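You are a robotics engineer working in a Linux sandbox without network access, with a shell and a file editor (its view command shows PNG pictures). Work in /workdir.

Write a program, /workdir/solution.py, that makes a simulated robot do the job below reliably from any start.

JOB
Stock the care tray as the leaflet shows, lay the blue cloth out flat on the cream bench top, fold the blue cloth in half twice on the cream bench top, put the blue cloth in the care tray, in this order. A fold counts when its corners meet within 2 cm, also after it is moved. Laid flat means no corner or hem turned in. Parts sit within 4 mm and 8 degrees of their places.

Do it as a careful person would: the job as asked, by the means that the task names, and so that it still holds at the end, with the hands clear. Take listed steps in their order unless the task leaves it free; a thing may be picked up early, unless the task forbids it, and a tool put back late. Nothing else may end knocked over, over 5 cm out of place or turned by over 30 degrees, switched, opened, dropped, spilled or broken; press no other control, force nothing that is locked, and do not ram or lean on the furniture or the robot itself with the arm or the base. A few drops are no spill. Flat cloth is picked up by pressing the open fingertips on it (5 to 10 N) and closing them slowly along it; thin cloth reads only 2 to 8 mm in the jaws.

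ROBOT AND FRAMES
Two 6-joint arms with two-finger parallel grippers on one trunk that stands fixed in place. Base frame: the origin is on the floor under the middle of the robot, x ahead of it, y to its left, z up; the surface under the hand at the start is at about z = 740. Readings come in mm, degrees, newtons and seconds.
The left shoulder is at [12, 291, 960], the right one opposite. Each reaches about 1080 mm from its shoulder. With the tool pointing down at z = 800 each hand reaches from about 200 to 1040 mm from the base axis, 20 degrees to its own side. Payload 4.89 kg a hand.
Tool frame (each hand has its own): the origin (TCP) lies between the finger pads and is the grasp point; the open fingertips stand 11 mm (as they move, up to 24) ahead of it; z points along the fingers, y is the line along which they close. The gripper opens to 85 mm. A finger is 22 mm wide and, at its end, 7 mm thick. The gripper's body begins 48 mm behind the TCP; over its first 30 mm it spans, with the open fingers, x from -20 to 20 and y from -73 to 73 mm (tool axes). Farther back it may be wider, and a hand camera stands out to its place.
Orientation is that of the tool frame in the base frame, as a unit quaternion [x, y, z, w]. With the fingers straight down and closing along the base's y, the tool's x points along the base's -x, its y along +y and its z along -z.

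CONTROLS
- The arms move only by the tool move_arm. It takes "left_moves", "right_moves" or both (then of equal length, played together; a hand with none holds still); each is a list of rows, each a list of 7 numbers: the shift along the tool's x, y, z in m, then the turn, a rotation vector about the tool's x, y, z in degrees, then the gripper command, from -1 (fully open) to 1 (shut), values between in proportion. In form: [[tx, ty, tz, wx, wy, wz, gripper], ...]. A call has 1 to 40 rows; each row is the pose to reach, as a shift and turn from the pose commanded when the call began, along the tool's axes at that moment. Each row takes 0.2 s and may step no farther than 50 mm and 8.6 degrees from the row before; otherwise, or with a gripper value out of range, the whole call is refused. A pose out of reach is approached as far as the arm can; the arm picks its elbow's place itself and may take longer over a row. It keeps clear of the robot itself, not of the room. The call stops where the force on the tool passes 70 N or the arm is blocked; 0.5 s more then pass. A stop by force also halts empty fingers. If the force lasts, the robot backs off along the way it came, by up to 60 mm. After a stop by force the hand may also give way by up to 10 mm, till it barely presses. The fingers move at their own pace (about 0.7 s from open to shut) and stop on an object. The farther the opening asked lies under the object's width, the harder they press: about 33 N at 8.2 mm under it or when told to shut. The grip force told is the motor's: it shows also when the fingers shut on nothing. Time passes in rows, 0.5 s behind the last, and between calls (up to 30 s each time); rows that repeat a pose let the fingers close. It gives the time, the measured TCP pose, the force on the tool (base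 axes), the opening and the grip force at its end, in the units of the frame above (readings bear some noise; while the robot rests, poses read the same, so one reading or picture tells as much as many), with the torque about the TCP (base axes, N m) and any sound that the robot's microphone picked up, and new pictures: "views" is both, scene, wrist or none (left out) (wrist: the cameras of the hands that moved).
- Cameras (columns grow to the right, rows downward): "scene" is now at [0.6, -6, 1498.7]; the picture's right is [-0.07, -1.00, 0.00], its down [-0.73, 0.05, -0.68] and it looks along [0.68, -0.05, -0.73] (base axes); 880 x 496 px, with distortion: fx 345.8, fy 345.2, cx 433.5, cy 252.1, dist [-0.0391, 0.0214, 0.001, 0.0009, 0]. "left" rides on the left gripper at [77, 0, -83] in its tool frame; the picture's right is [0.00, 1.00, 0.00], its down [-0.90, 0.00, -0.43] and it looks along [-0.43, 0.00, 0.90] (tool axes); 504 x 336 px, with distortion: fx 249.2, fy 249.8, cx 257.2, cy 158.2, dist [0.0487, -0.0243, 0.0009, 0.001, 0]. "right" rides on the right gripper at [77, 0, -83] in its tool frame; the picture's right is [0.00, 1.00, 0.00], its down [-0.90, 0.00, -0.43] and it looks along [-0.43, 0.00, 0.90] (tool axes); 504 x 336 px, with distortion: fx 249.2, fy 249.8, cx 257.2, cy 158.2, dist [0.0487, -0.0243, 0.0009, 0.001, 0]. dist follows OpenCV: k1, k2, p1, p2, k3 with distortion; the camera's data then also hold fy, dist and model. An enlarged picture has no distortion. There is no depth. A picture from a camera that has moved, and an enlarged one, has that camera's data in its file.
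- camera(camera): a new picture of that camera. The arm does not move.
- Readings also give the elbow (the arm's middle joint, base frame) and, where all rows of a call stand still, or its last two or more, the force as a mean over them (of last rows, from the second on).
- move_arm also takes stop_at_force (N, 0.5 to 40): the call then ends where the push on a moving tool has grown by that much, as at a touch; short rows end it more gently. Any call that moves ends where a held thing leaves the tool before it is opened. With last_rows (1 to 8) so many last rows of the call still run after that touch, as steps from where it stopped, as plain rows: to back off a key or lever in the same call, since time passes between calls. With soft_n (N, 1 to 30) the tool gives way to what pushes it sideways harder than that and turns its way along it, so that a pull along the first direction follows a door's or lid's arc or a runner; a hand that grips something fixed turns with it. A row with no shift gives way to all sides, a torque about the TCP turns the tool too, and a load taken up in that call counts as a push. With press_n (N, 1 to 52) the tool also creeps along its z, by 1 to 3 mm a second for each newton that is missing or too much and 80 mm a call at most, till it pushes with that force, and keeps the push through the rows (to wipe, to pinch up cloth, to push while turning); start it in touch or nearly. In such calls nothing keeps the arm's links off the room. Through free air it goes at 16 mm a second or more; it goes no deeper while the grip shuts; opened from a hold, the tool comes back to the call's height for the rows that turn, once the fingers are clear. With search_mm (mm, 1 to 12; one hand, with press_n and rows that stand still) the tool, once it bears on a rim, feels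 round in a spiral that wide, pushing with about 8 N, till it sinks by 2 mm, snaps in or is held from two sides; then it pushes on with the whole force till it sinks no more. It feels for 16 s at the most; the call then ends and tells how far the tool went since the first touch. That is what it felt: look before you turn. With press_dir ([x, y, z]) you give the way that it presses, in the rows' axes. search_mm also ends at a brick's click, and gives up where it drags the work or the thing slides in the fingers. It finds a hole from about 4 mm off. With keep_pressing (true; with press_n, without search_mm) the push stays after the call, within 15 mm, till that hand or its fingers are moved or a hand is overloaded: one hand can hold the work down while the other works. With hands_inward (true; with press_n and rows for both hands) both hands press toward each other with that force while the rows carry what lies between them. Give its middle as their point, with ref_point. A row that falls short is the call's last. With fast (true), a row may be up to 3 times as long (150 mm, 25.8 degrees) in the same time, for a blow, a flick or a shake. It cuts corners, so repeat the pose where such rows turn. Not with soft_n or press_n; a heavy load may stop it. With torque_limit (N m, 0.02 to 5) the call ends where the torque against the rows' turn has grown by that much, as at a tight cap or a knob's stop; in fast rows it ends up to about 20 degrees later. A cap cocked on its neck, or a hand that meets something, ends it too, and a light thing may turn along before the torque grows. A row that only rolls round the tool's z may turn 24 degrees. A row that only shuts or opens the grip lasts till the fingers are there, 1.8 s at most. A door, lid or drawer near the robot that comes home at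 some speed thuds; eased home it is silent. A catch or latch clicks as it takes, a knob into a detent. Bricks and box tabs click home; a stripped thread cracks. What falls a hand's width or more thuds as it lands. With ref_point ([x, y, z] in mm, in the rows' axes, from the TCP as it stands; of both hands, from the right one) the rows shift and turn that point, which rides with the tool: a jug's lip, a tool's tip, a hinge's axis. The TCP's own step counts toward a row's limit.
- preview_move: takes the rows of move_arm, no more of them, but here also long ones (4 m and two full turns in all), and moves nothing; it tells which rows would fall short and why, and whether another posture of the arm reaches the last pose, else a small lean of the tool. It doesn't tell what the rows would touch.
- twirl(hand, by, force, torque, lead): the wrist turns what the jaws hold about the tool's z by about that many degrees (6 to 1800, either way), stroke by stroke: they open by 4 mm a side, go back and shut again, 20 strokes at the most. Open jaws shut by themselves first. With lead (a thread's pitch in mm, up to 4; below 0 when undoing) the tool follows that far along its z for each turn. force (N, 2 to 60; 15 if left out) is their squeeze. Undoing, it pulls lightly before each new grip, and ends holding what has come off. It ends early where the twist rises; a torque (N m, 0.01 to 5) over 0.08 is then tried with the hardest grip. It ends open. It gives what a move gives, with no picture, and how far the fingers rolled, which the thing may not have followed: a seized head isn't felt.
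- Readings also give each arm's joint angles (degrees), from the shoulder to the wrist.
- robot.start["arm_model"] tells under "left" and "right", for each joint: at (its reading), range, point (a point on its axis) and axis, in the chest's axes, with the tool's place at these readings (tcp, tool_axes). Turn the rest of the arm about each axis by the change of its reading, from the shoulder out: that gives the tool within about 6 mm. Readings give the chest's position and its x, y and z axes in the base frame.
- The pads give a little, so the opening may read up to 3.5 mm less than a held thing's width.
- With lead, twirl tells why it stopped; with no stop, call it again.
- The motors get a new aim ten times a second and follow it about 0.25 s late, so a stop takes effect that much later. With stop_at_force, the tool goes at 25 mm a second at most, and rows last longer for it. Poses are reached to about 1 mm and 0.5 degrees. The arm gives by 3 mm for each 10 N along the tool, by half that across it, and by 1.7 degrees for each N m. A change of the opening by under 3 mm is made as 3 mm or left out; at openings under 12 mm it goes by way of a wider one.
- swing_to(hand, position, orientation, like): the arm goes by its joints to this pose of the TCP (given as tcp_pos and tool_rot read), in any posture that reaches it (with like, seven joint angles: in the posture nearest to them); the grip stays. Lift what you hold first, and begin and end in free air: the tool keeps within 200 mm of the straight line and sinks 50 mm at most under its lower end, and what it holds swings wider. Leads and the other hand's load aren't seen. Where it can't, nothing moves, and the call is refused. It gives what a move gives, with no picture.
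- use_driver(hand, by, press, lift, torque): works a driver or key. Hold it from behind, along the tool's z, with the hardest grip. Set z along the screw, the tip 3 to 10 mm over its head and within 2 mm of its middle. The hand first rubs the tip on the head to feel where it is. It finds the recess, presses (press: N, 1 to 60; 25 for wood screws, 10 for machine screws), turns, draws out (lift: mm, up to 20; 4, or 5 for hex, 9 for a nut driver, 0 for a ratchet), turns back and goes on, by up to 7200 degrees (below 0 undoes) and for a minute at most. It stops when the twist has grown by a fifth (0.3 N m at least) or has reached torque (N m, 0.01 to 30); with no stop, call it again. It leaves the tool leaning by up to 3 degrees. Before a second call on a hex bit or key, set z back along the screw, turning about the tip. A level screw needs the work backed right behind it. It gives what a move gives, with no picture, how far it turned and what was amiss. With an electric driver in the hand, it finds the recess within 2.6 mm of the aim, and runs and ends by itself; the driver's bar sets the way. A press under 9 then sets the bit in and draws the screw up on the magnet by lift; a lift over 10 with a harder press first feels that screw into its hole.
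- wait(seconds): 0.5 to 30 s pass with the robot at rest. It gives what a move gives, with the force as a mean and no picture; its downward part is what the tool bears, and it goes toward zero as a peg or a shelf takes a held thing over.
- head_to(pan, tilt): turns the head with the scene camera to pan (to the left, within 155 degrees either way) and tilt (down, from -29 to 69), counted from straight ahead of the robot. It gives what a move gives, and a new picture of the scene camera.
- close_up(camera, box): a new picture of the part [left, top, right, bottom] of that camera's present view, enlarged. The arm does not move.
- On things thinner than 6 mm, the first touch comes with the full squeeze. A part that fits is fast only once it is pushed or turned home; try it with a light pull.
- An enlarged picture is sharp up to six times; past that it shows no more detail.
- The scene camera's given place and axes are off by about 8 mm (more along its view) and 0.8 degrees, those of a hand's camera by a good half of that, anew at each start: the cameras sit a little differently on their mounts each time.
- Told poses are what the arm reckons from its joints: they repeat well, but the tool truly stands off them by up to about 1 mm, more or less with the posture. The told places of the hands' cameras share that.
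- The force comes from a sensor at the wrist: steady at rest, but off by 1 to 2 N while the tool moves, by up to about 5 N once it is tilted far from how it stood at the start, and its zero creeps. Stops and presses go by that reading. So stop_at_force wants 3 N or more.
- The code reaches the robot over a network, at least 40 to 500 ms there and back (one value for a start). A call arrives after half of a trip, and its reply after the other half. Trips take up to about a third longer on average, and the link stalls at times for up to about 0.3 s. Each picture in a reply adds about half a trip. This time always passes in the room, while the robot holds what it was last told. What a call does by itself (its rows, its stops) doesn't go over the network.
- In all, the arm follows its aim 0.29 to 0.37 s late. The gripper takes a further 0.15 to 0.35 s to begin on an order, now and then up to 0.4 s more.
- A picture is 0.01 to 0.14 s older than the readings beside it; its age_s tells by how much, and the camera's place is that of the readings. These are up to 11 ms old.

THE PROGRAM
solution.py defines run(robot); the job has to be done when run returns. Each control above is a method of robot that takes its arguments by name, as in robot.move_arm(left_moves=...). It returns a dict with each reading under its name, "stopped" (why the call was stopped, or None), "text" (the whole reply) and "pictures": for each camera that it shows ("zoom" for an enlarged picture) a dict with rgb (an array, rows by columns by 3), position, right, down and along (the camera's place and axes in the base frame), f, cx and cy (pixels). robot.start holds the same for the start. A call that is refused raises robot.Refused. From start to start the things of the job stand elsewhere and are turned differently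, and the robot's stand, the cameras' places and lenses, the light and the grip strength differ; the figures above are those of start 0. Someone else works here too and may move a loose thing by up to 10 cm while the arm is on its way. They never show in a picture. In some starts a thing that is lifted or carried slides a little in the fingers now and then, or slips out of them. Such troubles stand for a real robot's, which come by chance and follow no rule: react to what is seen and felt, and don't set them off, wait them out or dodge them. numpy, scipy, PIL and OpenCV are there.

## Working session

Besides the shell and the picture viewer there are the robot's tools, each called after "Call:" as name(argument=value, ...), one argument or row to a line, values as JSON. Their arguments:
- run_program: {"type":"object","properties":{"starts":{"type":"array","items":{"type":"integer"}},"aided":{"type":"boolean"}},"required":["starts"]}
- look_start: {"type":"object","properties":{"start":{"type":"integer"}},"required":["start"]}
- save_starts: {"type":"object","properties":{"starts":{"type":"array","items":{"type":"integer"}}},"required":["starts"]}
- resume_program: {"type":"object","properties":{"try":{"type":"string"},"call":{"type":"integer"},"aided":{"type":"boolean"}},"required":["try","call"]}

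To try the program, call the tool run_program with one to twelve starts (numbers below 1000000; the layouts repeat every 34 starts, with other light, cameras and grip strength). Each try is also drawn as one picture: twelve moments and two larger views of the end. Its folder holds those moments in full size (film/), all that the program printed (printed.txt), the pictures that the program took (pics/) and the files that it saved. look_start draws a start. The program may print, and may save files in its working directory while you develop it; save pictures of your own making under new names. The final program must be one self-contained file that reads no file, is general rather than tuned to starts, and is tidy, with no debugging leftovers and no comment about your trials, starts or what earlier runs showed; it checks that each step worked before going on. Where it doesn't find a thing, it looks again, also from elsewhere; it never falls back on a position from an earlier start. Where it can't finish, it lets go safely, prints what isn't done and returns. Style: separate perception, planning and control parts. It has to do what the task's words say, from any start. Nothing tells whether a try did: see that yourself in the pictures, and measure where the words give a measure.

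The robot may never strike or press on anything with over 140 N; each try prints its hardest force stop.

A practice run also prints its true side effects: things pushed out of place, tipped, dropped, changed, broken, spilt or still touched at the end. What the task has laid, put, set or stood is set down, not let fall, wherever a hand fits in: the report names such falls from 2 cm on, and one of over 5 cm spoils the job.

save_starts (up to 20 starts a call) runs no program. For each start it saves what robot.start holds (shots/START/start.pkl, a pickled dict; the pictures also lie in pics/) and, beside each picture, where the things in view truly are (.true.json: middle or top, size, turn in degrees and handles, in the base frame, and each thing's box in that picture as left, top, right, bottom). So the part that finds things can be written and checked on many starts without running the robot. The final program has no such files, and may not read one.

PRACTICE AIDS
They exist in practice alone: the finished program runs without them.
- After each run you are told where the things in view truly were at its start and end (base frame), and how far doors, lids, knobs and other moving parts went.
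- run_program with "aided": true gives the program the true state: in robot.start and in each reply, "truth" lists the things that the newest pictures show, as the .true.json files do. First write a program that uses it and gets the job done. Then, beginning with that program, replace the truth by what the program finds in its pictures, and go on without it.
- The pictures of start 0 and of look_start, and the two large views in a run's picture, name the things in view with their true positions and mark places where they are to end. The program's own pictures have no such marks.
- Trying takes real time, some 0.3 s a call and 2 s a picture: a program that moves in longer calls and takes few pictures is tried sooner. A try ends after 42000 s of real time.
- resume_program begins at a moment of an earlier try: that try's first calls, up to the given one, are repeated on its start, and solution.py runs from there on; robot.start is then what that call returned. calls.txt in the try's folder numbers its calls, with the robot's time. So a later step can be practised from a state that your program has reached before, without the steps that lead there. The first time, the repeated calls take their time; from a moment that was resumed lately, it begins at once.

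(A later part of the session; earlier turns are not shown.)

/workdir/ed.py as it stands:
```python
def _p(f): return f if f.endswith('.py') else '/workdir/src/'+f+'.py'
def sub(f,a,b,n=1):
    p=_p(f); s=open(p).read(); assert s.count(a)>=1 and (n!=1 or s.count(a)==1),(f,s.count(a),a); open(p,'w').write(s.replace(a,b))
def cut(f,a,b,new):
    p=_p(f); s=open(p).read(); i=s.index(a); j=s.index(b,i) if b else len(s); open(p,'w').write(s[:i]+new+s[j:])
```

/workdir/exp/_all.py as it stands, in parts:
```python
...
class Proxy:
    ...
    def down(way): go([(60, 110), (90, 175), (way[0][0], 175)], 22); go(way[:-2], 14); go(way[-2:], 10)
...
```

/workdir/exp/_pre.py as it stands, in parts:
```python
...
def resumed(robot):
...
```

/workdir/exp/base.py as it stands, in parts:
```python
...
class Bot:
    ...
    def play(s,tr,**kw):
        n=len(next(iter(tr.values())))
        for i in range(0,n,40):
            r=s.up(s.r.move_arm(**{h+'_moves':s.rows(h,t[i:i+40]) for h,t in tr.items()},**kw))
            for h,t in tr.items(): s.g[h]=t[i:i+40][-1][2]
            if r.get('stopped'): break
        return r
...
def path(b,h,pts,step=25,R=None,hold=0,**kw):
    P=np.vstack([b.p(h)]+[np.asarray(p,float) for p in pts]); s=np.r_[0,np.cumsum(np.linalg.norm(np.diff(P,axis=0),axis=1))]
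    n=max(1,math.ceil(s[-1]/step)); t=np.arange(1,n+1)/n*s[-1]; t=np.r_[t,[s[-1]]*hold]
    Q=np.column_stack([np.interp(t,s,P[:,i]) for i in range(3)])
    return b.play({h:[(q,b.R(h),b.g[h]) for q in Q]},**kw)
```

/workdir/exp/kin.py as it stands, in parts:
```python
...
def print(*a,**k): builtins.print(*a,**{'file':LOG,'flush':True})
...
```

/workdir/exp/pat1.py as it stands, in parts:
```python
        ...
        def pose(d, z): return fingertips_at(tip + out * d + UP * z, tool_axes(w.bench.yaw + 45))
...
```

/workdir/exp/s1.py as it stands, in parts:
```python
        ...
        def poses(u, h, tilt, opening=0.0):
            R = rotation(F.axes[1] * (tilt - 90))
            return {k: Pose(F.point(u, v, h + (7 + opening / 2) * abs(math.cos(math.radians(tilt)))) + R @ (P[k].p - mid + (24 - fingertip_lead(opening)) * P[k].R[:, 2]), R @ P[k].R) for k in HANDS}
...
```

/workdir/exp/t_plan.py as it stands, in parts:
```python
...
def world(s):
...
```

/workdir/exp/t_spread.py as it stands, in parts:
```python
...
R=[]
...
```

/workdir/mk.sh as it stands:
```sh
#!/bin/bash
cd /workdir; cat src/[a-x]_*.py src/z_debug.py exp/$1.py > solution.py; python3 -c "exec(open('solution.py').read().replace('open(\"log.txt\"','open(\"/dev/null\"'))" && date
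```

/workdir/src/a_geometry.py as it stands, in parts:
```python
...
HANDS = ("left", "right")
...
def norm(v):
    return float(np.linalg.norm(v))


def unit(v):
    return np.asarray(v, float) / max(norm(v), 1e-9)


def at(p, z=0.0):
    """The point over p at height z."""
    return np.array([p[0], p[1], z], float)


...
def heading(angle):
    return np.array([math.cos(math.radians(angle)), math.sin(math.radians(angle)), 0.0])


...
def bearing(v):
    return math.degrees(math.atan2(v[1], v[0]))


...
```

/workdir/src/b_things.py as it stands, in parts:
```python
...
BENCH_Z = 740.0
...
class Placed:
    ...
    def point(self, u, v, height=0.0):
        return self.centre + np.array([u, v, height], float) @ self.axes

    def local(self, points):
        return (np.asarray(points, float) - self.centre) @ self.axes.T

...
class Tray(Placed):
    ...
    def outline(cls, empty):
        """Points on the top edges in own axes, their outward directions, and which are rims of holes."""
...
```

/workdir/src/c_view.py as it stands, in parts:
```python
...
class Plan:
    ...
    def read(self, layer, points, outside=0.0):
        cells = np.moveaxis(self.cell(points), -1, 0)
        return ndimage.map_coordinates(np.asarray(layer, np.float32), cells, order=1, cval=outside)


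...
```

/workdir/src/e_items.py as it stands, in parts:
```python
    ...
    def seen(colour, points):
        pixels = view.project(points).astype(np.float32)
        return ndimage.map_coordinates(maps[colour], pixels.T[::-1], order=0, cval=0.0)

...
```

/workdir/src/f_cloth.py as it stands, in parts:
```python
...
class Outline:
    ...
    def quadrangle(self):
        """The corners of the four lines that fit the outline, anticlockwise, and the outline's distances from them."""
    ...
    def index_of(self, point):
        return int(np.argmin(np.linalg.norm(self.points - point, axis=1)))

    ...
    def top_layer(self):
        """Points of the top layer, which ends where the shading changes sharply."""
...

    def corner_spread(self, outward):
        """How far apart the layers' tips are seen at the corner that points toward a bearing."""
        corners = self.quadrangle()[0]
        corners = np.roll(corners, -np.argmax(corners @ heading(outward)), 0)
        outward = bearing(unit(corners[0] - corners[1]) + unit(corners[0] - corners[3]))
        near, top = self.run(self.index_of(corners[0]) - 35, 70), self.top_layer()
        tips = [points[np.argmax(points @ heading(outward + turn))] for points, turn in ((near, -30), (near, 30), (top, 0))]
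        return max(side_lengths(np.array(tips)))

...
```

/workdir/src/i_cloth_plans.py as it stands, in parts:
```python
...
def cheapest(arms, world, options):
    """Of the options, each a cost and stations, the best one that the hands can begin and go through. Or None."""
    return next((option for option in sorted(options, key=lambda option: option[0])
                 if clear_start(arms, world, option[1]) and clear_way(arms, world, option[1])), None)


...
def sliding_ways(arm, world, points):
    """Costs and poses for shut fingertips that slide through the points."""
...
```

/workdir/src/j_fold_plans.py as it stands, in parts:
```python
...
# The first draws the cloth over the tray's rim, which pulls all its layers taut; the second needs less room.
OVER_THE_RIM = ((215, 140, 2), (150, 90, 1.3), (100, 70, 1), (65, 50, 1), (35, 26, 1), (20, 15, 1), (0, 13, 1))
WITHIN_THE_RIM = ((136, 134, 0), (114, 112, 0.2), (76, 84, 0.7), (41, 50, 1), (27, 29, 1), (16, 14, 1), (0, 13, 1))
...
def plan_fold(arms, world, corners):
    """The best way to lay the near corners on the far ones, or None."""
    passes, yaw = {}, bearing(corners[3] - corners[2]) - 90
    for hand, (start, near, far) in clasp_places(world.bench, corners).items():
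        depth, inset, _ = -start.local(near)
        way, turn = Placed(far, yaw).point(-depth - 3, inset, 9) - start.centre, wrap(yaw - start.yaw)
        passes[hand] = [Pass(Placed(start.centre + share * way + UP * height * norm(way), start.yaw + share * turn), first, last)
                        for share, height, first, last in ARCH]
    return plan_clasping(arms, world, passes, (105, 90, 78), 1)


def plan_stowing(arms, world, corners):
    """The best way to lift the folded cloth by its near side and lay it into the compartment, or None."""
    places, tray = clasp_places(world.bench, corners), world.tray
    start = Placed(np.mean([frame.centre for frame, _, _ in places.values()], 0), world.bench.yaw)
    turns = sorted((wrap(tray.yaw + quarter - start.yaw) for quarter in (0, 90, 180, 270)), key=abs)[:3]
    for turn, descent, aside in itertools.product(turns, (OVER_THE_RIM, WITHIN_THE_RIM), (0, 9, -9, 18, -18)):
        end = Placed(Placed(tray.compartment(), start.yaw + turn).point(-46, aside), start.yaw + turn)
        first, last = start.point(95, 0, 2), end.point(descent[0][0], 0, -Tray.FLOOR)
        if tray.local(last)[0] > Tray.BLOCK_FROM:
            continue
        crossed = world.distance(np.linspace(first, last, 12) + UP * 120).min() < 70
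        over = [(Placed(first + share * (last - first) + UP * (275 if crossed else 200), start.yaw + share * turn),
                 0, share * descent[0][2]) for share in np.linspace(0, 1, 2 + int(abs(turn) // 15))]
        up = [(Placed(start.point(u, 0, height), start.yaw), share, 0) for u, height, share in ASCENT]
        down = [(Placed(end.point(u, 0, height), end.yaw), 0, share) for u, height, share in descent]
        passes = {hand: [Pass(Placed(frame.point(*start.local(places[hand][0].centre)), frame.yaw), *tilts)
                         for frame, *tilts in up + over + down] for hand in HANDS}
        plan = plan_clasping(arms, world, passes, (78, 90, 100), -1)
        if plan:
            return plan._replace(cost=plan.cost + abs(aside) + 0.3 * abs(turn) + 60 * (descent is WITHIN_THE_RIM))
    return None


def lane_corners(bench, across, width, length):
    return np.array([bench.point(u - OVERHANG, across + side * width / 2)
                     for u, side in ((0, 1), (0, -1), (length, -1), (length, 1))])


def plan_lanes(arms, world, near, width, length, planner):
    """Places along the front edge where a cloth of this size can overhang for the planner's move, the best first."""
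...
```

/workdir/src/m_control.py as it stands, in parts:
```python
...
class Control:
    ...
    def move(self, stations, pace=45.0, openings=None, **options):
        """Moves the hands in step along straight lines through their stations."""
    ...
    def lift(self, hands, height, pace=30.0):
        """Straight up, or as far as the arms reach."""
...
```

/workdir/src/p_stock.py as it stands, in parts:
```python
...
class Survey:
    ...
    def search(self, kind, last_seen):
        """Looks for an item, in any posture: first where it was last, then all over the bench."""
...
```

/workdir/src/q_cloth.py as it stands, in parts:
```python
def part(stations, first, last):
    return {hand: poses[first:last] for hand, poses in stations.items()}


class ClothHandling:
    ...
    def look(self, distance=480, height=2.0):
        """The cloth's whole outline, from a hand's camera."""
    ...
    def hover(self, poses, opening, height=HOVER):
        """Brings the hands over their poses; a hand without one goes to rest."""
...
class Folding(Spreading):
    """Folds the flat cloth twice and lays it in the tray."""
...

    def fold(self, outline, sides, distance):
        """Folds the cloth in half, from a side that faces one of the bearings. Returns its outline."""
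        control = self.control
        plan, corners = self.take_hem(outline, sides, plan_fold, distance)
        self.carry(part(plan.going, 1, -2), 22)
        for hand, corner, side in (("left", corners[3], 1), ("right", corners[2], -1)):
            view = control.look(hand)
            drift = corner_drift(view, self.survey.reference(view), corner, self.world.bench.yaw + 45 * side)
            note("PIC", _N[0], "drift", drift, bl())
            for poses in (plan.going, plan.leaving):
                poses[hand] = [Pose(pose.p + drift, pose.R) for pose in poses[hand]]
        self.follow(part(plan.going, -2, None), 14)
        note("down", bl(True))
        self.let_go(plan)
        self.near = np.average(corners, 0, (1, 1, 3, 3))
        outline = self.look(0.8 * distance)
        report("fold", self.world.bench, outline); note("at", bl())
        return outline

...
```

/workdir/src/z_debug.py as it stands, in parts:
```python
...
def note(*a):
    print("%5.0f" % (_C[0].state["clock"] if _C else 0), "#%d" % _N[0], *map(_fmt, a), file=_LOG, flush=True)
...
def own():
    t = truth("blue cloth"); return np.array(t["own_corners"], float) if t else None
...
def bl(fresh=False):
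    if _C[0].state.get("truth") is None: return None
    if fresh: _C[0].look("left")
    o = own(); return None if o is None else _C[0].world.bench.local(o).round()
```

View /workdir/v/a.png

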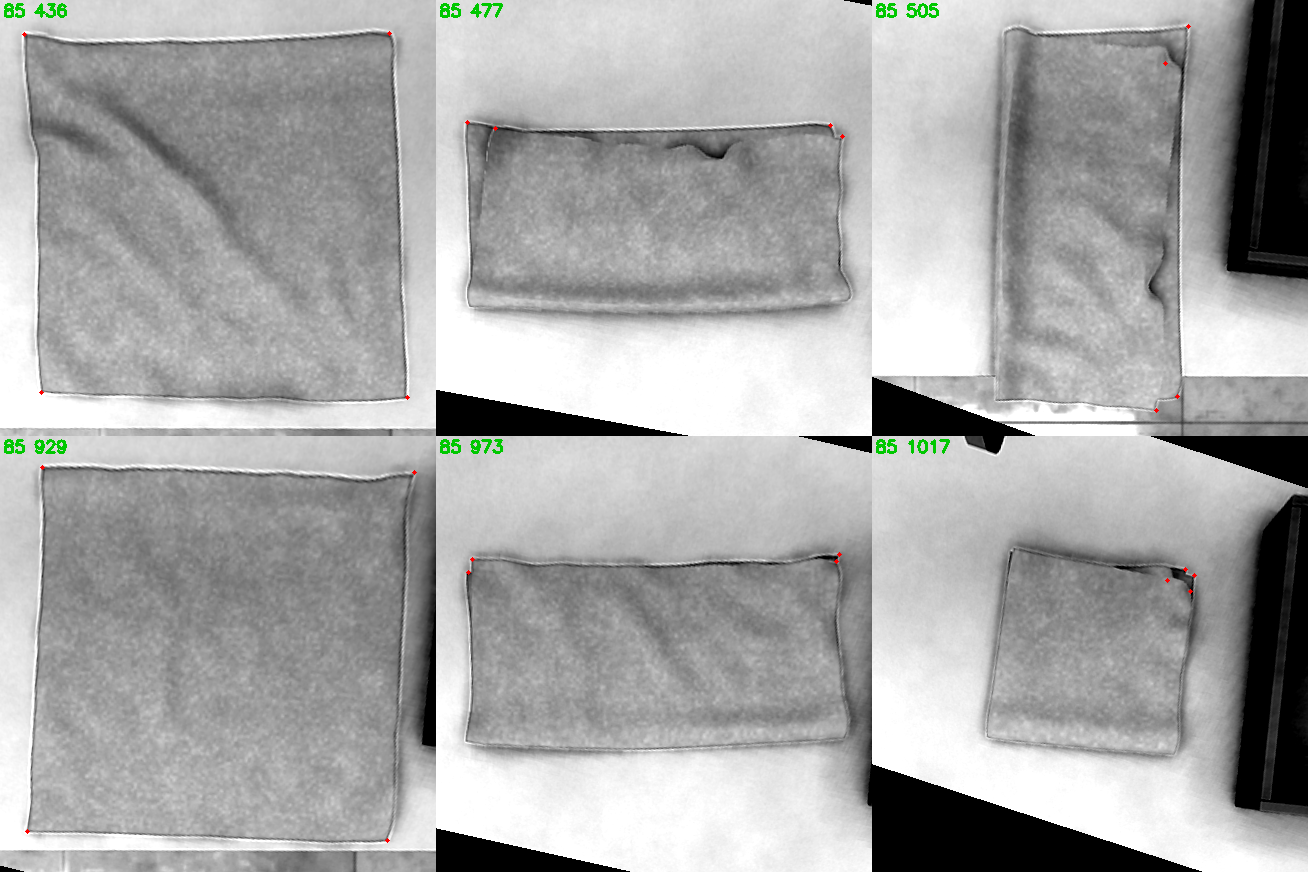

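```bash
cd /workdir && grep -H " press \|held \[\|released \[" runs/*/log.txt | sed 's/runs.//; s/.log.txt//' | cut -c1-190 | tail -22; cat exp/pat1.py | cut -c1-200; grep -n -A42 "^def plan_smoothing" src/i_cloth_plans.py
```

```text
024_start5:  371 #26 press diag 266.0
025_start2:  229 #29 press diag 347.7
055_start10:  443 #14 PIC 14 press 9 10 4 left 0.00 [921.,279.,746.] [922.,279.,740.] [921.,279.,745.]
055_start10:  453 #21 PIC 21 press 9 35 30 left 0.00 [921.,279.,745.] [923.,279.,740.] [922.,279.,745.]
055_start10:  476 #29 PIC 29 held [507.,284.,741.] [507.,285.,790.]
055_start10:  481 #34 PIC 34 released [506.,294.,759.]
055_start10:  487 #41 PIC 41 press 9 10 4 left 0.00 [506.,294.,759.] [507.,290.,740.] [506.,292.,746.]
055_start10:  497 #48 PIC 48 press 9 35 30 left 0.00 [506.,292.,746.] [510.,292.,740.] [507.,294.,745.]
055_start10:  504 #55 PIC 55 press 25 35 10 left 0.00 [507.,294.,745.] [509.,291.,740.] [506.,291.,741.]
077_start76:  436 #313    SHORT {'left': '[-1.1,-1.5,-26.3]', 'right': '[0.5,-0.2,-45.]'} (right hand out of reach, approached as far as the arm can: row 1 (row 1: the arm would meet the oth
def run(robot):
    try:
        control, survey = resumed(robot); w = control.world; h = "right"; f = Folding(control, survey)
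        C = own(); i = int(np.argmax(C[:, 2])); tip = at(C[i], BENCH_Z); out = heading(w.bench.yaw - 45)
        def pose(d, z): return fingertips_at(tip + out * d + UP * z, tool_axes(w.bench.yaw + 45))
        def state(tag):
            control.look_closely(h, tip, 45); note(tag, (own()[i] - tip) @ out, own()[i] - tip)
        control.travel(h, pose(0, 70), 0.0); state("start")
        for d, n, rows in ((0, 8, 5), (12, 8, 5), (6, 25, 15)):
            control.move({h: [pose(-25, 40), pose(-25, 6), pose(d, 6)]}, 8); state("stroked %d" % d)
            control.play({h: [control.pose(h)] * rows}, press_n=n); state(" pressed")
            control.move({h: [pose(0, 70)]}, 15); state(" lifted")
        control.call("wait", seconds=10); state("later")
    except Exception:
        note(traceback.format_exc())
288:def plan_smoothing(arms, world, outline, side, pull):
289-    """Stations for two fingertips that draw the corners of one side out to a square and on by pull,
290-    and then skim out to their tips. Or None."""
291-    ears = [max(outline.bluntness(corner) - 2, 0) for corner in outline.corners()]
292-    corners = [corner + ear * unit(outline.whole_corner(corner) - corner) for corner, ear in zip(outline.corners(), ears)]
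293-    goals = square_on(corners[(side + 2) % 4], corners[(side + 3) % 4])
294-    outward = bearing(goals[1] - goals[0]) - 90
295-    lines = []
296-    for i, goal, way in zip((side, (side + 1) % 4), goals, (-1, 1)):
297-        tip = goal + heading(outward) * pull + heading(outward + 90 * way)
298-        if free_margin(world, tip) < 6:
299-            return None
300-        inward, depth = -heading(outward + 45 * way), max(25, 2 * ears[i] + 22)
301-        lines.append((corners[i] + inward * depth, tip + inward * depth, tip + inward * 6))
302-    options = []
303-    for order in (lines, lines[::-1]):
304-        for left, right in itertools.product(*(sliding_ways(arms[hand], world, line) for hand, line in zip(HANDS, order))):
305-            options.append((left[0] + right[0], {"left": left[1], "right": right[1]}))
306-    best = cheapest(arms, world, options)
307-    return best and best[1]
308-
309-
310-def unsmoothed(corners, done):
311-    """For each corner, whether it belongs to none of the sides that face the bearings done."""
312-    return [all(abs(wrap(bearing(corner - corners.mean(0)) - each)) > 90 for each in done) for corner in corners]
313-
314-
315-def smoothing_order(corners, first, done):
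316-    """The sides in the order in which to draw them. first: a place near the best one; done: bearings drawn so far."""
317-    def cost(side):
318-        a, b, c, d = rolled = np.roll(corners, -side, 0)
319-        slack = CLOTH_SIDE - min(apart(a, d), apart(b, c), 2 * apart(a, b) - CLOTH_SIDE)
320-        repeats = sum(abs(wrap(bearing(b - a) - 90 - each)) < 40 for each in done)
321-        return (25 * repeats - slack - 8 * sum(unsmoothed(rolled, done)[:2])
322-                - 25 * (first is not None and apart((a + b) / 2, first) < 80))
323-
324-    return sorted(range(4), key=cost)
```

```bash
cd /workdir && grep -H " stroked \| pressed \| lifted \| later \|#[0-9]* start " runs/*/log.txt | sed 's/runs.//; s/.log.txt//' | cut -c1-100 | tail -22; cat > exp/t_raise.py <<'E'
import glob,re,sys,numpy as np
def arr(l): return np.array(eval(l[l.rindex('[['):]))
for g in sys.argv[1:]:
  for D in sorted(glob.glob('/workdir/runs/'+g)):
    L=open(D+'/log.txt').read().split('\n')
    for i,l in enumerate(L):
        if 'FLAT' not in l: continue
        nxt=lambda k,a: next(j for j in range(a+1,len(L)) if k in L[j])
        prev=lambda k,a: max(j for j in range(a) if k in L[j])
        try:
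            f1=nxt(' at [[',i); f2=nxt(' at [[',f1)
            S=[arr(L[prev('TRUE',i)])-(0,0,740),arr(L[prev('CLASP',f1)]),arr(L[f1]),arr(L[prev('CLASP',f2)]),arr(L[prev('clasped',f2)]),arr(L[f2])]
        except Exception as e: continue
        # roles: a = never moved, b = moved in 1 only, c = moved in both, d = moved in 2 only
        m1=S[1][:,0]<100; m2=S[3][:,0]<100
        try: o=[np.flatnonzero(x)[0] for x in(~m1&~m2,m1&~m2,m1&m2,~m1&m2)]
        except Exception: continue
        S=[s[o] for s in S]; z=lambda k:','.join('%d'%x for x in S[k][:,2])
        r=lambda k,a,b:'%d,%d'%tuple((S[k][a]-S[k][b])[:2])
        print(D[-10:].replace('_start','/')[-6:].ljust(6),'flat',z(0).ljust(9),'edge',z(1).ljust(13),'f1',z(2).ljust(11),'edge',z(3).ljust(12),'c-d',r(3,2,3).ljust(6),r(4,2,3).ljust(6),'f2',z(5).ljust(10),r(5,1,0),r(5,2,0),r(5,3,0),'G%d'%np.linalg.norm(S[5][:,None]-S[5][None],axis=2).max())
E
python3 exp/t_raise.py '07[67]_*' '086_*'
```

```text
013_start0:  106 #91  held lifted 0.91 [1.9,-0.1,-3.3] [-0.9,0.2,0.] true ([2.3,-0.9,-0.3] 0 64.0) 3
013_start0:  161 #124  held lifted 0.57 [-1.3,-0.2,0.3] [4.1,0.3,0.2] true ([2.,-1.3,24.9] 1 -119.0)
013_start0:  204 #153  held lifted 0.71 [-1.9,2.2,-5.4] [6.1,-2.6,0.4] true ([-3.1,1.6,54.1] 0 176.0
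013_start5:   76 #69  held lifted 0.98 [-1.1,0.3,1.1] [-1.3,0.1,0.] true ([-0.4,0.5,0.3] 0 130.0) 38
013_start5:  104 #101  held lifted 0.87 [-0.9,0.7,0.6] [-1.,0.,0.] true ([-0.4,0.8,0.4] 0 120.0) 30.
013_start5:  129 #129  held lifted 0.90 [0.2,0.1,0.3] [-3.6,0.2,0.1] true ([-0.,-0.2,-0.4] 0 176.0) 
013_start5:  154 #157  held lifted 0.96 [-0.6,0.3,0.4] [-0.8,0.3,0.] true ([0.9,0.3,-0.1] 0 6.00) 20
013_start5:  185 #192  held lifted 0.94 [1.,0.2,-1.9] [0.5,0.2,0.] true ([-0.6,-0.5,0.7] 0 -121.0) 1
058_start13:  915 #13 PIC 13 pressed [[-65.,-73.,0.],[-70.,-61.,2.],[-65.,-62.,0.],[-75.,-59.,1.]] (
070_start25: 1145 #7 start 0.00 [0.,0.,24.]
070_start25: 1149 #10 stroked 0 8.49 [6.,-6.,6.]
070_start25: 1151 #13  pressed 8.49 [6.,-6.,1.]
070_start25: 1153 #16  lifted 2.83 [2.,-2.,21.]
070_start25: 1158 #19 stroked 12 9.20 [6.,-7.,5.]
070_start25: 1160 #22  pressed 9.20 [6.,-7.,0.]
070_start25: 1162 #25  lifted 3.54 [2.,-3.,20.]
070_start25: 1166 #28 stroked 6 9.20 [6.,-7.,4.]
070_start25: 1170 #31  pressed 9.90 [7.,-7.,0.]
070_start25: 1173 #34  lifted 4.24 [3.,-3.,20.]
070_start25: 1184 #37 later 4.24 [3.,-3.,20.]
76/56  flat 1,5,1,5   edge 1,-1,-5,5     f1 1,7,6,4     edge 1,8,2,-3     c-d 5,4    2,5    f2 1,1,4,8    4,-3 7,7 9,2 G11
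76/57  flat 1,1,1,6   edge 1,-12,-13,6   f1 1,8,19,7    edge 1,8,12,0     c-d -1,9   -4,9   f2 1,5,1,9    -3,-3 1,8 -5,1 G12
76/58  flat 1,1,1,2   edge 1,-7,-14,2    f1 1,7,13,2    edge 1,7,11,-8    c-d 0,9    -4,7   f2 1,3,3,4    4,-7 5,-2 0,-9 G9
76/59  flat 5,2,1,11  edge 4,0,-6,11     f1 4,8,14,7    edge 3,9,8,4      c-d -2,-7  -2,-8  f2 3,5,5,6    1,4 0,0 -5,7 G9
76/60  flat 6,6,2,1   edge 6,-4,-4,1     f1 5,4,13,1    edge 5,2,1,-13    c-d -9,6   -2,5   f2 3,2,12,18  -4,-8 3,-4 1,-8 G17
76/61  flat 1,5,1,1   edge 1,-4,-14,1    f1 1,2,19,1    edge 1,2,5,-11    c-d -5,4   1,5    f2 1,1,2,13   3,-9 -1,-6 -4,-9 G15
76/62  flat 3,4,1,4   edge 3,-3,-13,4    f1 1,3,21,4    edge 1,2,11,-11   c-d 0,6    3,8    f2 1,1,2,10   -4,-7 -2,-1 -2,-8 G12
76/63  flat 1,1,1,1   edge 2,-16,-2,1    f1 1,15,9,1    edge 1,11,5,-3    c-d -6,10  -6,9   f2 1,4,5,22   -9,-3 6,5 -8,12 G25
76/64  flat 3,1,1,1   edge 3,-9,-3,1     f1 4,21,6,1    edge 4,14,3,-12   c-d -6,-5  -1,-4  f2 2,3,5,19   -2,5 6,2 0,8 G18
76/65  flat 6,7,12,1  edge 6,4,12,1      f1 6,7,1,1     edge 6,7,-8,-10   c-d -3,-3  -5,-2  f2 4,4,19,17  -2,8 -3,-1 -8,0 G17
76/77  flat 5,1,4,1   edge 5,-12,1,1     f1 5,10,3,1    edge 5,10,-3,-10  c-d -5,-1  -2,-1  f2 4,5,7,14   1,9 5,5 -5,5 G12
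76/83  flat 7,1,8,3   edge 8,-12,0,2     f1 8,16,1,1    edge 8,14,-3,-4   c-d 2,7    0,9    f2 6,7,11,10  4,-3 7,-6 6,-12 G14
77/66  flat 5,1,1,1   edge 5,-10,-14,1   f1 5,7,16,1    edge 5,6,16,-8    c-d -3,9   1,14   f2 3,3,7,24   -2,-3 2,7 -12,0 G24
77/67  flat 4,1,1,4   edge 4,-14,-6,4    f1 4,9,5,1     edge 4,9,2,-1     c-d -6,1   -8,0   f2 2,5,5,10   -3,0 8,5 -3,4 G12
77/67  flat 17,5,4,5  edge 17,1,-10,6    f1 17,10,9,6   edge 18,3,6,2     c-d 4,23   0,26   f2 14,5,2,12  4,25 -89,142 5,6 G168
77/67  flat 6,1,4,15  edge 6,-13,-5,15   f1 4,17,7,6    edge 3,17,7,6     c-d -3,0   -6,2   f2 4,10,11,8  1,0 8,9 0,7 G13
77/68  flat 19,7,5,5  edge 18,-8,1,5     f1 15,14,9,5   edge 9,9,3,3      c-d 3,1    -1,4   f2 6,6,5,6    4,2 10,8 6,5 G12
77/68  flat 7,15,2,7  edge 7,6,-2,7      f1 1,2,5,4     edge 1,2,0,0      c-d -6,0   -6,0   f2 1,2,6,6    -3,0 9,2 -2,1 G12
77/69  flat 2,1,2,1   edge 2,-4,-3,1     f1 2,10,5,1    edge 1,8,0,-8     c-d -5,3   -3,4   f2 1,4,7,21   1,6 -1,0 -8,4 G21
77/70  flat 11,9,4,9  edge 11,0,-6,9     f1 6,6,12,4    edge 6,5,-2,-3    c-d -3,-8  -4,-9  f2 2,3,8,7    -2,6 7,7 -3,17 G17
77/71  flat 2,6,3,3   edge 2,5,-8,3      f1 2,7,8,3     edge 1,5,2,-1     c-d 0,10   0,9    f2 1,4,5,11   3,9 9,12 7,4 G15
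77/72  flat 5,1,3,1   edge 5,-15,-3,1    f1 5,19,6,1    edge 4,19,4,-11   c-d -2,-10 1,-10  f2 4,8,9,12   3,5 6,5 4,13 G15
77/73  flat 1,1,1,3   edge 1,-12,-8,3    f1 1,6,10,4    edge 1,6,5,-10    c-d -2,2   0,3    f2 1,2,2,7    0,-6 4,0 1,-4 G7
77/74  flat 6,1,1,2   edge 7,-12,-5,2    f1 5,16,10,2   edge 5,15,2,-1    c-d -3,6   -4,5   f2 3,4,3,10   -6,0 5,4 5,2 G12
77/75  flat 2,1,12,1  edge 2,-12,7,1     f1 1,10,1,1    edge 2,10,-8,-10  c-d -5,2   -6,0   f2 1,8,15,14  -8,5 -4,1 -8,1 G15
77/76  flat 3,1,1,5   edge 3,-12,-12,5   f1 2,9,9,2     edge 2,9,9,1      c-d 2,-3   0,-4   f2 2,2,3,5    1,3 -1,3 -3,8 G9
77/95  flat 8,1,9,1   edge 8,-3,-7,1     f1 8,14,19,1   edge 8,11,17,-9   c-d 5,10   9,11   f2 7,9,15,24  0,3 0,17 5,9 G19
86/78  flat 1,1,13,5  edge 1,-6,10,5     f1 1,6,1,1     edge 1,5,-7,-7    c-d -1,-2  -3,-4  f2 1,3,13,12  -4,-2 -1,-1 -2,1 G12
86/79  flat 4,1,1,6   edge 5,-14,-4,6    f1 3,18,7,1    edge 4,18,1,-5    c-d -3,2   -4,1   f2 3,6,6,9    2,3 9,8 5,8 G12
86/80  flat 1,1,2,5   edge 1,-5,-12,5    f1 1,12,10,5   edge 1,12,7,0     c-d 1,0    -3,3   f2 1,7,9,9    2,-9 5,-5 3,-7 G11
86/81  flat 11,2,1,6  edge 11,-10,-1,5   f1 8,11,12,6   edge 8,11,3,-3    c-d -5,6   -6,7   f2 2,6,8,8    -10,-3 3,8 -8,3 G17
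86/82  flat 3,1,1,1   edge 3,-12,-3,1    f1 2,8,11,1    edge 3,9,6,-5     c-d -3,-3  -5,0   f2 1,5,4,14   -5,0 3,3 -6,5 G15
86/84  flat 1,1,4,1   edge 1,-6,1,1      f1 1,6,2,1     edge 1,6,-1,-10   c-d -11,2  -5,5   f2 1,3,6,14   -5,5 0,-1 -17,-6 G22
86/85  flat 11,1,1,1  edge 14,-16,-6,1   f1 14,28,8,1   edge 9,17,-4,-5   c-d -11,18 -10,21 f2 7,4,1,12   -25,17 26,24 12,9 G51
86/85  flat 1,4,1,13  edge 1,-3,-14,12   f1 1,6,25,13   edge 1,3,23,7     c-d 10,16  2,22   f2 1,1,4,4    -5,-7 -10,15 -19,-3 G22
86/86  flat 12,8,4,14 edge 12,-3,-5,14   f1 9,8,17,13   edge 9,7,10,7     c-d -2,-5  -3,-1  f2 5,5,8,8    -4,-1 4,5 -3,7 G10
86/87  flat 1,2,1,1   edge 1,-6,-11,1    f1 1,4,8,1     edge 1,4,5,-3     c-d 2,-1   1,-2   f2 1,2,3,8    0,-4 1,-2 1,0 G7
86/88  flat 2,5,1,1   edge 2,-5,-4,2     f1 2,7,8,1     edge 1,6,2,-12    c-d -9,3   0,3    f2 1,1,4,14   -1,-5 -1,-3 -7,-5 G15
86/89  flat 5,1,1,1   edge 6,-13,-13,1   f1 2,12,16,1   edge 3,11,9,-6    c-d -3,-1  -2,-3  f2 2,3,4,13   -2,1 1,0 -3,5 G12
86/90  flat 3,3,6,1   edge 4,-2,0,1      f1 4,3,10,1    edge 3,2,1,-4     c-d -4,9   -5,11  f2 3,2,3,12   -2,14 4,9 -3,3 G14
```

```bash
cd /workdir && cp -r src src_086 && cat > /tmp/e.py <<'E'
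import sys; sys.path.insert(0,'/workdir')
from ed import *
sub('j_fold_plans','(105, 90, 78), 1)','(135, 122, 105, 90, 78), 1)')
sub('j_fold_plans','(78, 90, 100), -1)','(50, 58, 66, 78, 90, 100), -1)')
sub('j_fold_plans','((215, 140, 2), (150, 90, 1.3),','((215, 140, 1), (150, 90, 1),')
E
python3 /tmp/e.py; cat > exp/t_plan2.py <<'E'
import sys; sys.path.insert(0,'/workdir/exp')
from t_plan import *
def one(s):
    w,site=world(s); b=w.bench; txt='%2d'%s
    if not site: return txt+' NOSITE'
    C=np.array([site.point(u*145,v*145) for u,v in((-1,1),(-1,-1),(1,-1),(1,1))])
    for wd,ln,pl in((290,290,plan_fold),(145,290,plan_fold),(145,145,plan_stowing)):
        t=time.time(); L=plan_lanes(arms,w,C.mean(0),wd,ln,pl); t1=time.time()-t
        if not L: return txt+' | NOLANE'
        C=lane_corners(b,L[0],wd,ln); p=pl(arms,w,C)
        tl=lambda q:(lambda a: a if q.R[:,2]@b.axes[0]>0 else 180-a)(math.degrees(math.acos(abs(q.R[2,1]))))
        txt+=' |c%.0f '%p.cost+' '.join('%.0f'%tl(q[-1]) for q in p.going.values())
    return txt
if __name__=='__main__':
    print('\n'.join(Pool(2).map(one,[int(a) for a in sys.argv[2:]] or range(34),1)))
E
time python3 exp/t_plan2.py 0 | paste - - -; sed -n 1,92p src/g_arms.py
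```

```text
 0 |c37 122 105 |c31 122 105 |c79 78 78	 1 |c37 122 105 |c31 122 105 |c46 78 78	 2 |c68 122 90 |c38 122 90 |c49 78 78
 3 |c72 122 78 |c92 122 90 |c150 90 78	 4 |c69 122 90 |c41 122 90 |c53 78 78	 5 |c68 122 90 |c38 122 90 |c79 78 78
 6 |c30 122 90 |c26 105 90 |c32 78 78	 7 |c25 105 105 |c41 105 105 |c68 78 78	 8 |c29 105 105 |c29 105 105 |c72 78 78
 9 |c39 105 90 |c30 105 90 |c33 78 78	10 |c68 135 105 |c37 122 105 |c49 78 78	11 |c68 122 90 |c41 122 90 |c53 78 78
12 |c30 105 90 |c30 105 90 |c135 78 78	13 |c30 105 90 |c29 105 90 |c36 78 78	14 |c37 122 105 |c37 122 105 |c80 78 78
15 |c48 105 135 |c36 105 135 |c59 78 78	16 |c35 105 90 |c30 105 90 |c32 78 78	17 |c52 122 90 |c35 105 90 |c38 78 78
18 |c95 135 90 |c54 122 90 |c65 78 78	19 |c63 122 90 |c33 122 90 |c46 78 78	20 |c68 135 105 |c48 122 105 |c49 78 78
21 |c26 105 90 |c29 105 90 |c68 78 78	22 |c82 122 90 |c41 122 90 |c52 78 78	23 |c35 105 90 |c26 105 90 |c40 78 78
24 |c47 122 105 |c37 122 105 |c48 78 78	25 |c39 105 90 |c30 105 90 |c42 78 78	26 |c64 135 105 |c33 122 105 |c48 78 78
27 |c56 105 78 |c40 105 78 |c73 78 78	28 |c41 105 90 |c26 105 90 |c42 78 78	29 |c95 135 90 |c54 122 90 |c65 78 78
30 |c27 122 105 |c35 105 105 |c45 78 78	31 |c31 105 90 |c29 105 90 |c37 78 78	32 |c73 122 105 |c37 122 105 |c49 78 78
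33 |c64 135 105 |c33 122 105 |c48 78 78		


# ======================================================================================
# Planning
# ======================================================================================

CAMERA_ON_TOOL = np.array([77.0, 0.0, -83.0])
FULL_OPENING = 85.0


def fingertip_lead(opening):
    """How far the fingertips stand ahead of the TCP."""
    return 24.0 - 13.0 * (opening / FULL_OPENING) ** 2.3


def hand_spheres(opening):
    """Fingers, gripper body and camera as spheres (x, y, z, radius) in the tool's frame."""
    half, tip = opening / 2, fingertip_lead(opening)
    spheres = [(0, 0, z, 39) for z in (-95, -130, -165)] + [(0, 0, -70, 24), (45, 0, -100, 17), (77, 0, -90, 25)]
    spheres += [(-36, 0, z, 17) for z in (-85, -115)]
    for side in (-1, 1):
        spheres += [(x, side * (half + 4), z, 5) for x in (-6, 6) for z in (tip - 5, tip - 15)]
        spheres += [(0, side * (half + 10), tip - 30, 12), (0, side * (half + 14), tip - 48, 16),
                    (0, side * (38 + half * 0.38), -62, 20)]
    return np.array(spheres, float)


class Arm:
    """Reach and bulk of one arm, with its elbow up."""
    UPPER, FORE, OFFSET, WRIST, TOOL = 425.0, 392.0, 134.0, 100.0, 242.0
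    CLOSEST, ROLL, NOD, SWING = 205.0, 171.0, 169.0, 70.0

    def __init__(self, hand, start):
        self.hand, self.side = hand, 1.0 if hand == "left" else -1.0
        self.base = np.array(start["chest position"], float) + start["arm_model"][hand]["point"][0]

    def facing(self, pose):
        """Bearing of the plane in which the arm bends."""
        reach = pose.p - self.TOOL * pose.R[:, 2] - self.base
        return bearing(reach) + self.side * math.degrees(math.asin(self.OFFSET / max(apart(reach, (0, 0)), 135.0)))

    def _wrist(self, pose):
        outward = heading(self.facing(pose))
        normal = np.array([-outward[1], outward[0], 0.0])
        link = unit(cross(pose.R[:, 2], normal))
        centre = pose.p - self.TOOL * pose.R[:, 2]
        knuckle = centre - self.WRIST * link - self.base
        return outward, -self.side * normal, link, centre, knuckle @ outward, knuckle[2]

    def _bend(self, out, up):
        """How far the upper arm and the forearm rise over the level, in radians."""
        stretch = min(max(math.hypot(out, up), 40.0), self.UPPER + self.FORE - 1e-6)
        return tuple(math.atan2(up, out) + way * math.acos((near ** 2 + stretch ** 2 - far ** 2) / (2 * near * stretch))
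                     for way, near, far in ((1, self.UPPER, self.FORE), (-1, self.FORE, self.UPPER)))

    def slack(self, pose):
        """Room left to the ends of the arm's range, in mm; negative out of reach."""
        outward, inward, link, centre, out, up = self._wrist(pose)
        stretch = math.hypot(out, up)
        roll = math.degrees(math.acos(min(max(-link @ pose.R[:, 0], -1.0), 1.0)))
        nod = math.degrees(math.atan2(link[2], link @ outward) - self._bend(out, up)[1])
        swing = math.degrees(math.asin(min(abs(pose.R[:, 2] @ inward), 1.0)))
        return min(self.UPPER + self.FORE - stretch, stretch - self.CLOSEST, apart(centre, self.base) - 180.0,
                   5.0 * min(self.ROLL - roll, self.NOD - nod, self.SWING - swing))

    def spheres(self, pose, opening):
        outward, inward, link, centre, out, up = self._wrist(pose)
        rise = self._bend(out, up)[0]
        elbow = self.base + self.UPPER * (math.cos(rise) * outward + math.sin(rise) * UP)
        end = self.base + out * outward + up * UP
        knuckle = centre - self.WRIST * link
        links = ((self.base + 152 * inward, elbow + 152 * inward, 6, 65), (elbow + 160 * inward, elbow, 3, (92, 62, 62)),
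                 (elbow, end, 8, 46), (end - 15 * inward, knuckle, 4, 44), (knuckle - 15 * link, centre, 3, 44),
                 (centre - 15 * pose.R[:, 2], centre + 50 * pose.R[:, 2], 2, 44))
        parts = [np.column_stack([first + np.outer(np.arange(count) / (count - 1), last - first), np.full(count, radius)])
                 for first, last, count, radius in links]
        hand = hand_spheres(opening)
        hand[:, :3] = pose.p + hand[:, :3] @ pose.R.T
        return np.vstack(parts + [hand])

    def own_gap(self, pose):
        """From the hand to the upper arm and the forearm, and from the arm to the plate that it stands on."""
        spheres = self.spheres(pose, FULL_OPENING)
        plate = Placed(self.base, 0).box_distance(spheres[9:, :3], (-500, -1100, -900), (109, 1100, -158))
        return min(gap_between(spheres[:15], spheres[26:]) - 3, (plate - spheres[9:, 3]).min())

    def _lean_and_yaw(self, pose):
        axis = cross(-UP, pose.R[:, 2])
        lean = unit(axis) * math.degrees(math.atan2(norm(axis), -pose.R[2, 2]))
        facing = self.facing(pose)
        return lean, facing + wrap(yaw_of(rotation(-lean) @ pose.R) - facing)

real	2m20.519s
user	4m34.054s
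sys	0m0.074s
```

```bash
cd /workdir && cp src_086/* src/ && python3 - <<'E'
import glob,re,numpy as np
def arr(l): return np.array(eval(l[l.rindex('[['):]))
R=[]
for D in sorted(glob.glob('/workdir/runs/07[5-7]_*')+glob.glob('/workdir/runs/086_*')):
    L=open(D+'/log.txt').read().split('\n'); seen=set()
    for i,l in enumerate(L):
        if 'SPREAD' in l: seen=set()
        m=re.search(r'SMOOTH \S+ \((\d) (\d)\)',l)
        if m:
            a=arr([x for x in L[:i] if 'TRUE' in x][-1]); b=arr([x for x in L[i:] if 'TRUE' in x][0])
            for k in map(int,m.groups()):
                if a[k,2]>750: R.append((k in seen,int(a[k,2]-740),int(b[k,2]-740)))
                seen.add(k)
for s in 0,1: print(' '.join('%d>%d'%r[1:] for r in sorted(R) if r[0]==s))
E
grep -n -B1 -A22 "^def sliding_ways" src/i_cloth_plans.py
```

```text
11>3 11>3 11>3 11>5 11>5 11>7 11>7 11>8 11>9 11>9 11>11 11>16 12>8 12>8 13>5 13>5 13>20 14>1 14>6 14>9 15>11 15>11 15>13 16>9 16>13 17>11 17>11 17>12 19>13 19>13 19>14 19>16 19>17 20>15 24>3
11>9 11>10 11>11 11>11 11>11 12>9 12>11 12>12 13>9 13>11 13>11 13>11 13>12 13>12 13>13 13>13 13>13 13>13 13>13 13>14 14>6 14>13 14>13 15>15 15>15 15>15 16>15 16>16 16>18 20>19 21>26 26>16
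277-
278:def sliding_ways(arm, world, points):
279-    """Costs and poses for shut fingertips that slide through the points."""
280-    ways, far = [], max(points, key=lambda point: apart(point, arm.base))
281-    for turn in (0, 30, -30, 60, -60):
282-        pose = pinch_pose(arm, world, far, bearing(far - arm.base) + turn, 0.0)
283-        if pose:
284-            ways.append((strain(arm, pose) + 0.05 * apart(far, arm.base), [fingertips_at(point, pose.R) for point in points]))
285-    return sorted(ways, key=lambda way: way[0])[:2]
286-
287-
288-def plan_smoothing(arms, world, outline, side, pull):
289-    """Stations for two fingertips that draw the corners of one side out to a square and on by pull,
290-    and then skim out to their tips. Or None."""
291-    ears = [max(outline.bluntness(corner) - 2, 0) for corner in outline.corners()]
292-    corners = [corner + ear * unit(outline.whole_corner(corner) - corner) for corner, ear in zip(outline.corners(), ears)]
293-    goals = square_on(corners[(side + 2) % 4], corners[(side + 3) % 4])
294-    outward = bearing(goals[1] - goals[0]) - 90
295-    lines = []
296-    for i, goal, way in zip((side, (side + 1) % 4), goals, (-1, 1)):
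297-        tip = goal + heading(outward) * pull + heading(outward + 90 * way)
298-        if free_margin(world, tip) < 6:
299-            return None
300-        inward, depth = -heading(outward + 45 * way), max(25, 2 * ears[i] + 22)
```

```bash
cd /workdir && sed -n 1,75p src/i_cloth_plans.py; grep -H "GAP fold [0-9]" runs/077_start{69,95}/log.txt runs/076_start6[034]/log.txt runs/086_start84/log.txt | cut -c1-70
```

```text
PINCH_OPENING, HOVER = 44.0, 50.0
HALF = CLOTH_SIDE / 2
UPRIGHT = (0, 8, -8, 16, -16, 24, -24, 32, -32)

# How cloth is moved. profile: its way down, as how far before the end and how high the fingertips are;
# twists: by how much a hand's yaw may differ from the best one; pitches: those that a hand may take.
Style = namedtuple("Style", "profile opening twists pitches")
TRAIL = Style(((440, 395), (390, 350), (35, 22)), 48.0, (0, 30, -30, 60, -60, 90), UPRIGHT)
SPREAD = Style(((345, 275), (275, 215), (30, 21)), PINCH_OPENING, (0, 20, -20, 45, -45, 70, -70), UPRIGHT)


def fingertips_at(point, axes, opening=0.0):
    """The pose whose fingertips are over the point, with their lowest edge at its height."""
    lead, lean = fingertip_lead(opening), axes[2, 0]
    middle = (lead - 4) * axes[:, 2] - 4 * np.clip(lean * 10, -1, 1) * axes[:, 0]
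    lowest = 11 * abs(lean) + (opening / 2 + 7) * abs(axes[2, 1]) - lead * axes[2, 2]
    return Pose(at(point - middle, point[2] + lowest), axes)


def pinch_pose(arm, world, point, yaw, opening=PINCH_OPENING, pitches=UPRIGHT):
    """Both fingertips level at the point, with the first of the pitches that the arm allows. None if none does."""
    for pitch in pitches:
        pose = fingertips_at(point, tool_axes(yaw, pitch), opening)
        if (min(arm.slack(pose), arm.slack(Pose(pose.p + UP * HOVER, pose.R))) > 8
                and world.clearance(arm.spheres(pose, opening)) > 4):
            return pose
    return None


def air_pose(arm, point, axes, most=44):
    """The fingertips at the point, with these axes or leaning farther outward."""
    for lean in range(0, most + 1, 4):
        pose = fingertips_at(point, leaned(axes, bearing(point - arm.base), lean) if lean else axes)
        if arm.slack(pose) > 8:
            return pose
    return None


def lean_of(pose):
    return math.degrees(math.acos(min(1.0, -pose.R[2, 2])))


def things_margin(world, points):
    return np.minimum(world.tray.footprint_distance(points), world.distance(points + UP * 15))


def clear_way(arms, world, stations):
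    """Whether the hands can go through their stations in step."""
    def clear(poses):
        spheres = [arms[hand].spheres(pose, 20.0) for hand, pose in zip(stations, poses)]
        return ((len(spheres) == 1 or gap_between(*spheres) > 8) and min(map(world.clearance, spheres)) > 3
                and min(arms[hand].slack(pose) for hand, pose in zip(stations, poses)) > 1)

    def between(hand):
        return (pose for leg in zip(stations[hand], stations[hand][1:]) for pose in arms[hand].between(*leg, 5)[:-1])

    return (all(map(all, stations.values())) and all(map(clear, zip(*stations.values())))
            and all(map(clear, zip(*map(between, stations)))))


def clear_start(arms, world, stations):
    """Whether the hands can hover over their first stations, and have not failed there before."""
    over = {hand: [Pose(poses[0].p + UP * HOVER, poses[0].R)] for hand, poses in stations.items()}
    return not any(world.shuns(poses[0]) for poses in stations.values()) and clear_way(arms, world, over)


def cheapest(arms, world, options):
    """Of the options, each a cost and stations, the best one that the hands can begin and go through. Or None."""
    return next((option for option in sorted(options, key=lambda option: option[0])
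                 if clear_start(arms, world, option[1]) and clear_way(arms, world, option[1])), None)


def laying(arms, world, holds, ends, toward, profile):
runs/077_start69/log.txt:  761 #495 GAP fold 22 [1,0,3,2] [[1.,6.,3.],
runs/077_start95/log.txt: 1020 #549 GAP fold 20 [3,0,1,2] [[-0.,3.,2.]
runs/076_start60/log.txt:  922 #552 GAP fold 17 [0,3,1,2] [[4.,8.,1.],
runs/076_start63/log.txt: 1616 #872 GAP fold 25 [0,3,2,1] [[-9.,-3.,3.
runs/076_start64/log.txt: 1096 #601 GAP fold 19 [0,3,2,1] [[-2.,5.,1.]
runs/086_start84/log.txt:  640 #435 GAP fold 22 [0,3,2,1] [[-5.,5.,2.]
```

```bash
cd /workdir && cat > /tmp/e.py <<'E'
import sys; sys.path.insert(0,'/workdir')
from ed import *
sub('i_cloth_plans','def unsmoothed(','''def plan_patting(arms, world, tip, outward):
    """Stations for one hand's fingertips that stroke out to the tip of a corner, or None."""
    line = [tip - heading(outward) * depth for depth in (34, 7)]
    best = cheapest(arms, world, [(cost, {hand: poses}) for hand in HANDS for cost, poses in sliding_ways(arms[hand], world, line)])
    return best and best[1]


def unsmoothed(''')
sub('f_cloth','''    def corner_spread(self, outward):
        """How far apart the layers' tips are seen at the corner that points toward a bearing."""
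        corners = self.quadrangle()[0]
        corners = np.roll(corners, -np.argmax(corners @ heading(outward)), 0)
        outward = bearing(unit(corners[0] - corners[1]) + unit(corners[0] - corners[3]))
        near, top = self.run(self.index_of(corners[0]) - 35, 70), self.top_layer()
''','''    def corner_toward(self, way):
        """The corner that points most nearly toward a bearing, and the bearing that it points to."""
        corners = self.quadrangle()[0]
        corners = np.roll(corners, -np.argmax(corners @ heading(way)), 0)
        return corners[0], bearing(unit(corners[0] - corners[1]) + unit(corners[0] - corners[3]))

    def corner_spread(self, way):
        """How far apart the layers' tips are seen at the corner that points toward a bearing."""
        corner, outward = self.corner_toward(way)
        near, top = self.run(self.index_of(corner) - 35, 70), self.top_layer()
''')
sub('q_cloth','''    def fold(self, outline''','''    def pat(self, outline, way, height):
        """Strokes out the corner that points toward a bearing, at a height over the bench, and pats it down."""
        control, (corner, outward) = self.control, outline.corner_toward(way)
        stations = plan_patting(self.arms, self.world, at(corner, BENCH_Z + height), outward)
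        note("PAT", bool(stations), bl())
        if stations and self.hover({hand: poses[0] for hand, poses in stations.items()}, 0.0):
            control.move(part(stations, 0, 1), 18)
            control.move(part(stations, 1, 2), 6)
            control.play({hand: [control.pose(hand)] * 3 for hand in stations}, press_n=10)
            control.lift(stations, 50, 15)

    def fold(self, outline''')
E
python3 /tmp/e.py; cat > exp/p2.py <<'E'
def run(robot):
  try:
    control, survey = resumed(robot); f = Folding(control, survey); w = f.world
    def say(tag):
        C = w.bench.local(own()); o = np.argsort(C[:, 2]); print(tag, C.round().astype(int).tolist(), np.linalg.norm(C[:, None] - C[None], axis=2).max().round())
    o = f.look(330); say("before"); way = bearing(own().mean(0) - o.centre)
    for h in (9, 7): f.pat(o, way, h); o = f.look(330); say("after")
  except Exception: print(traceback.format_exc())
E
./res.sh p2 077_start69 076_start63 086_start84 077_start95
```

```text
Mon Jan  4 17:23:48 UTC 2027
```

Call:
resume_program(
  try="077_start69",
  call=495,
  aided=true,
)

```text
start 69: the program ran to its end; ended at 817 s after 27 calls; force stops 0; side effects: none; picture: runs/087_start69/film.png
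truly, at the start (base frame, mm): care tray middle [660.0, -220.0, 760.0], turned -90.0 degrees; worktop oil bottle middle [702.0, -525.0, 793.0], turned -90.0 degrees; wood soap bottle middle [539.0, -427.0, 789.0], turned -2.0 degrees; beeswax jar middle [885.0, -216.0, 766.0], turned -69.0 degrees; touch-up stick middle [895.0, -307.0, 775.0], turned -139.0 degrees; touch-up pen middle [897.0, -132.0, 776.0], turned -73.0 degrees; blue cloth middle [661.0, 143.0, 757.0], its own corners [[657.0, 269.0, 741.0], [666.0, 164.0, 740.0], [752.0, 32.0, 741.0], [601.0, 159.0, 741.0]], 26% lying open; cream bench top top [880.0, -50.0, 740.0], turned -90.0 degrees; care tray top [660.0, -174.0, 746.0], turned -90.0 degrees
truly, at the end (base frame, mm): care tray middle [660.0, -220.0, 760.0], turned -90.0 degrees; worktop oil bottle middle [737.0, -325.0, 799.0], turned -70.0 degrees; wood soap bottle middle [686.0, -325.0, 795.0], turned -90.0 degrees; beeswax jar middle [629.0, -325.0, 772.0], turned -88.0 degrees; touch-up stick middle [574.0, -299.0, 781.0], turned -169.0 degrees; touch-up pen middle [573.0, -351.0, 782.0], turned -48.0 degrees; blue cloth middle [688.0, 39.0, 743.0], its own corners [[760.0, -25.0, 744.0], [758.0, -31.0, 741.0], [753.0, -32.0, 756.0], [757.0, -31.0, 746.0]], 26% lying open; cream bench top top [880.0, -50.0, 740.0], turned -90.0 degrees; care tray top [660.0, -174.0, 746.0], turned -90.0 degrees
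before [[278, 26, 4], [277, 20, 1], [269, 24, 21], [276, 20, 7]] 22.0
after [[279, 26, 4], [277, 20, 1], [272, 20, 16], [276, 20, 6]] 16.0
after [[279, 26, 4], [277, 20, 1], [272, 19, 16], [276, 20, 6]] 16.0
```

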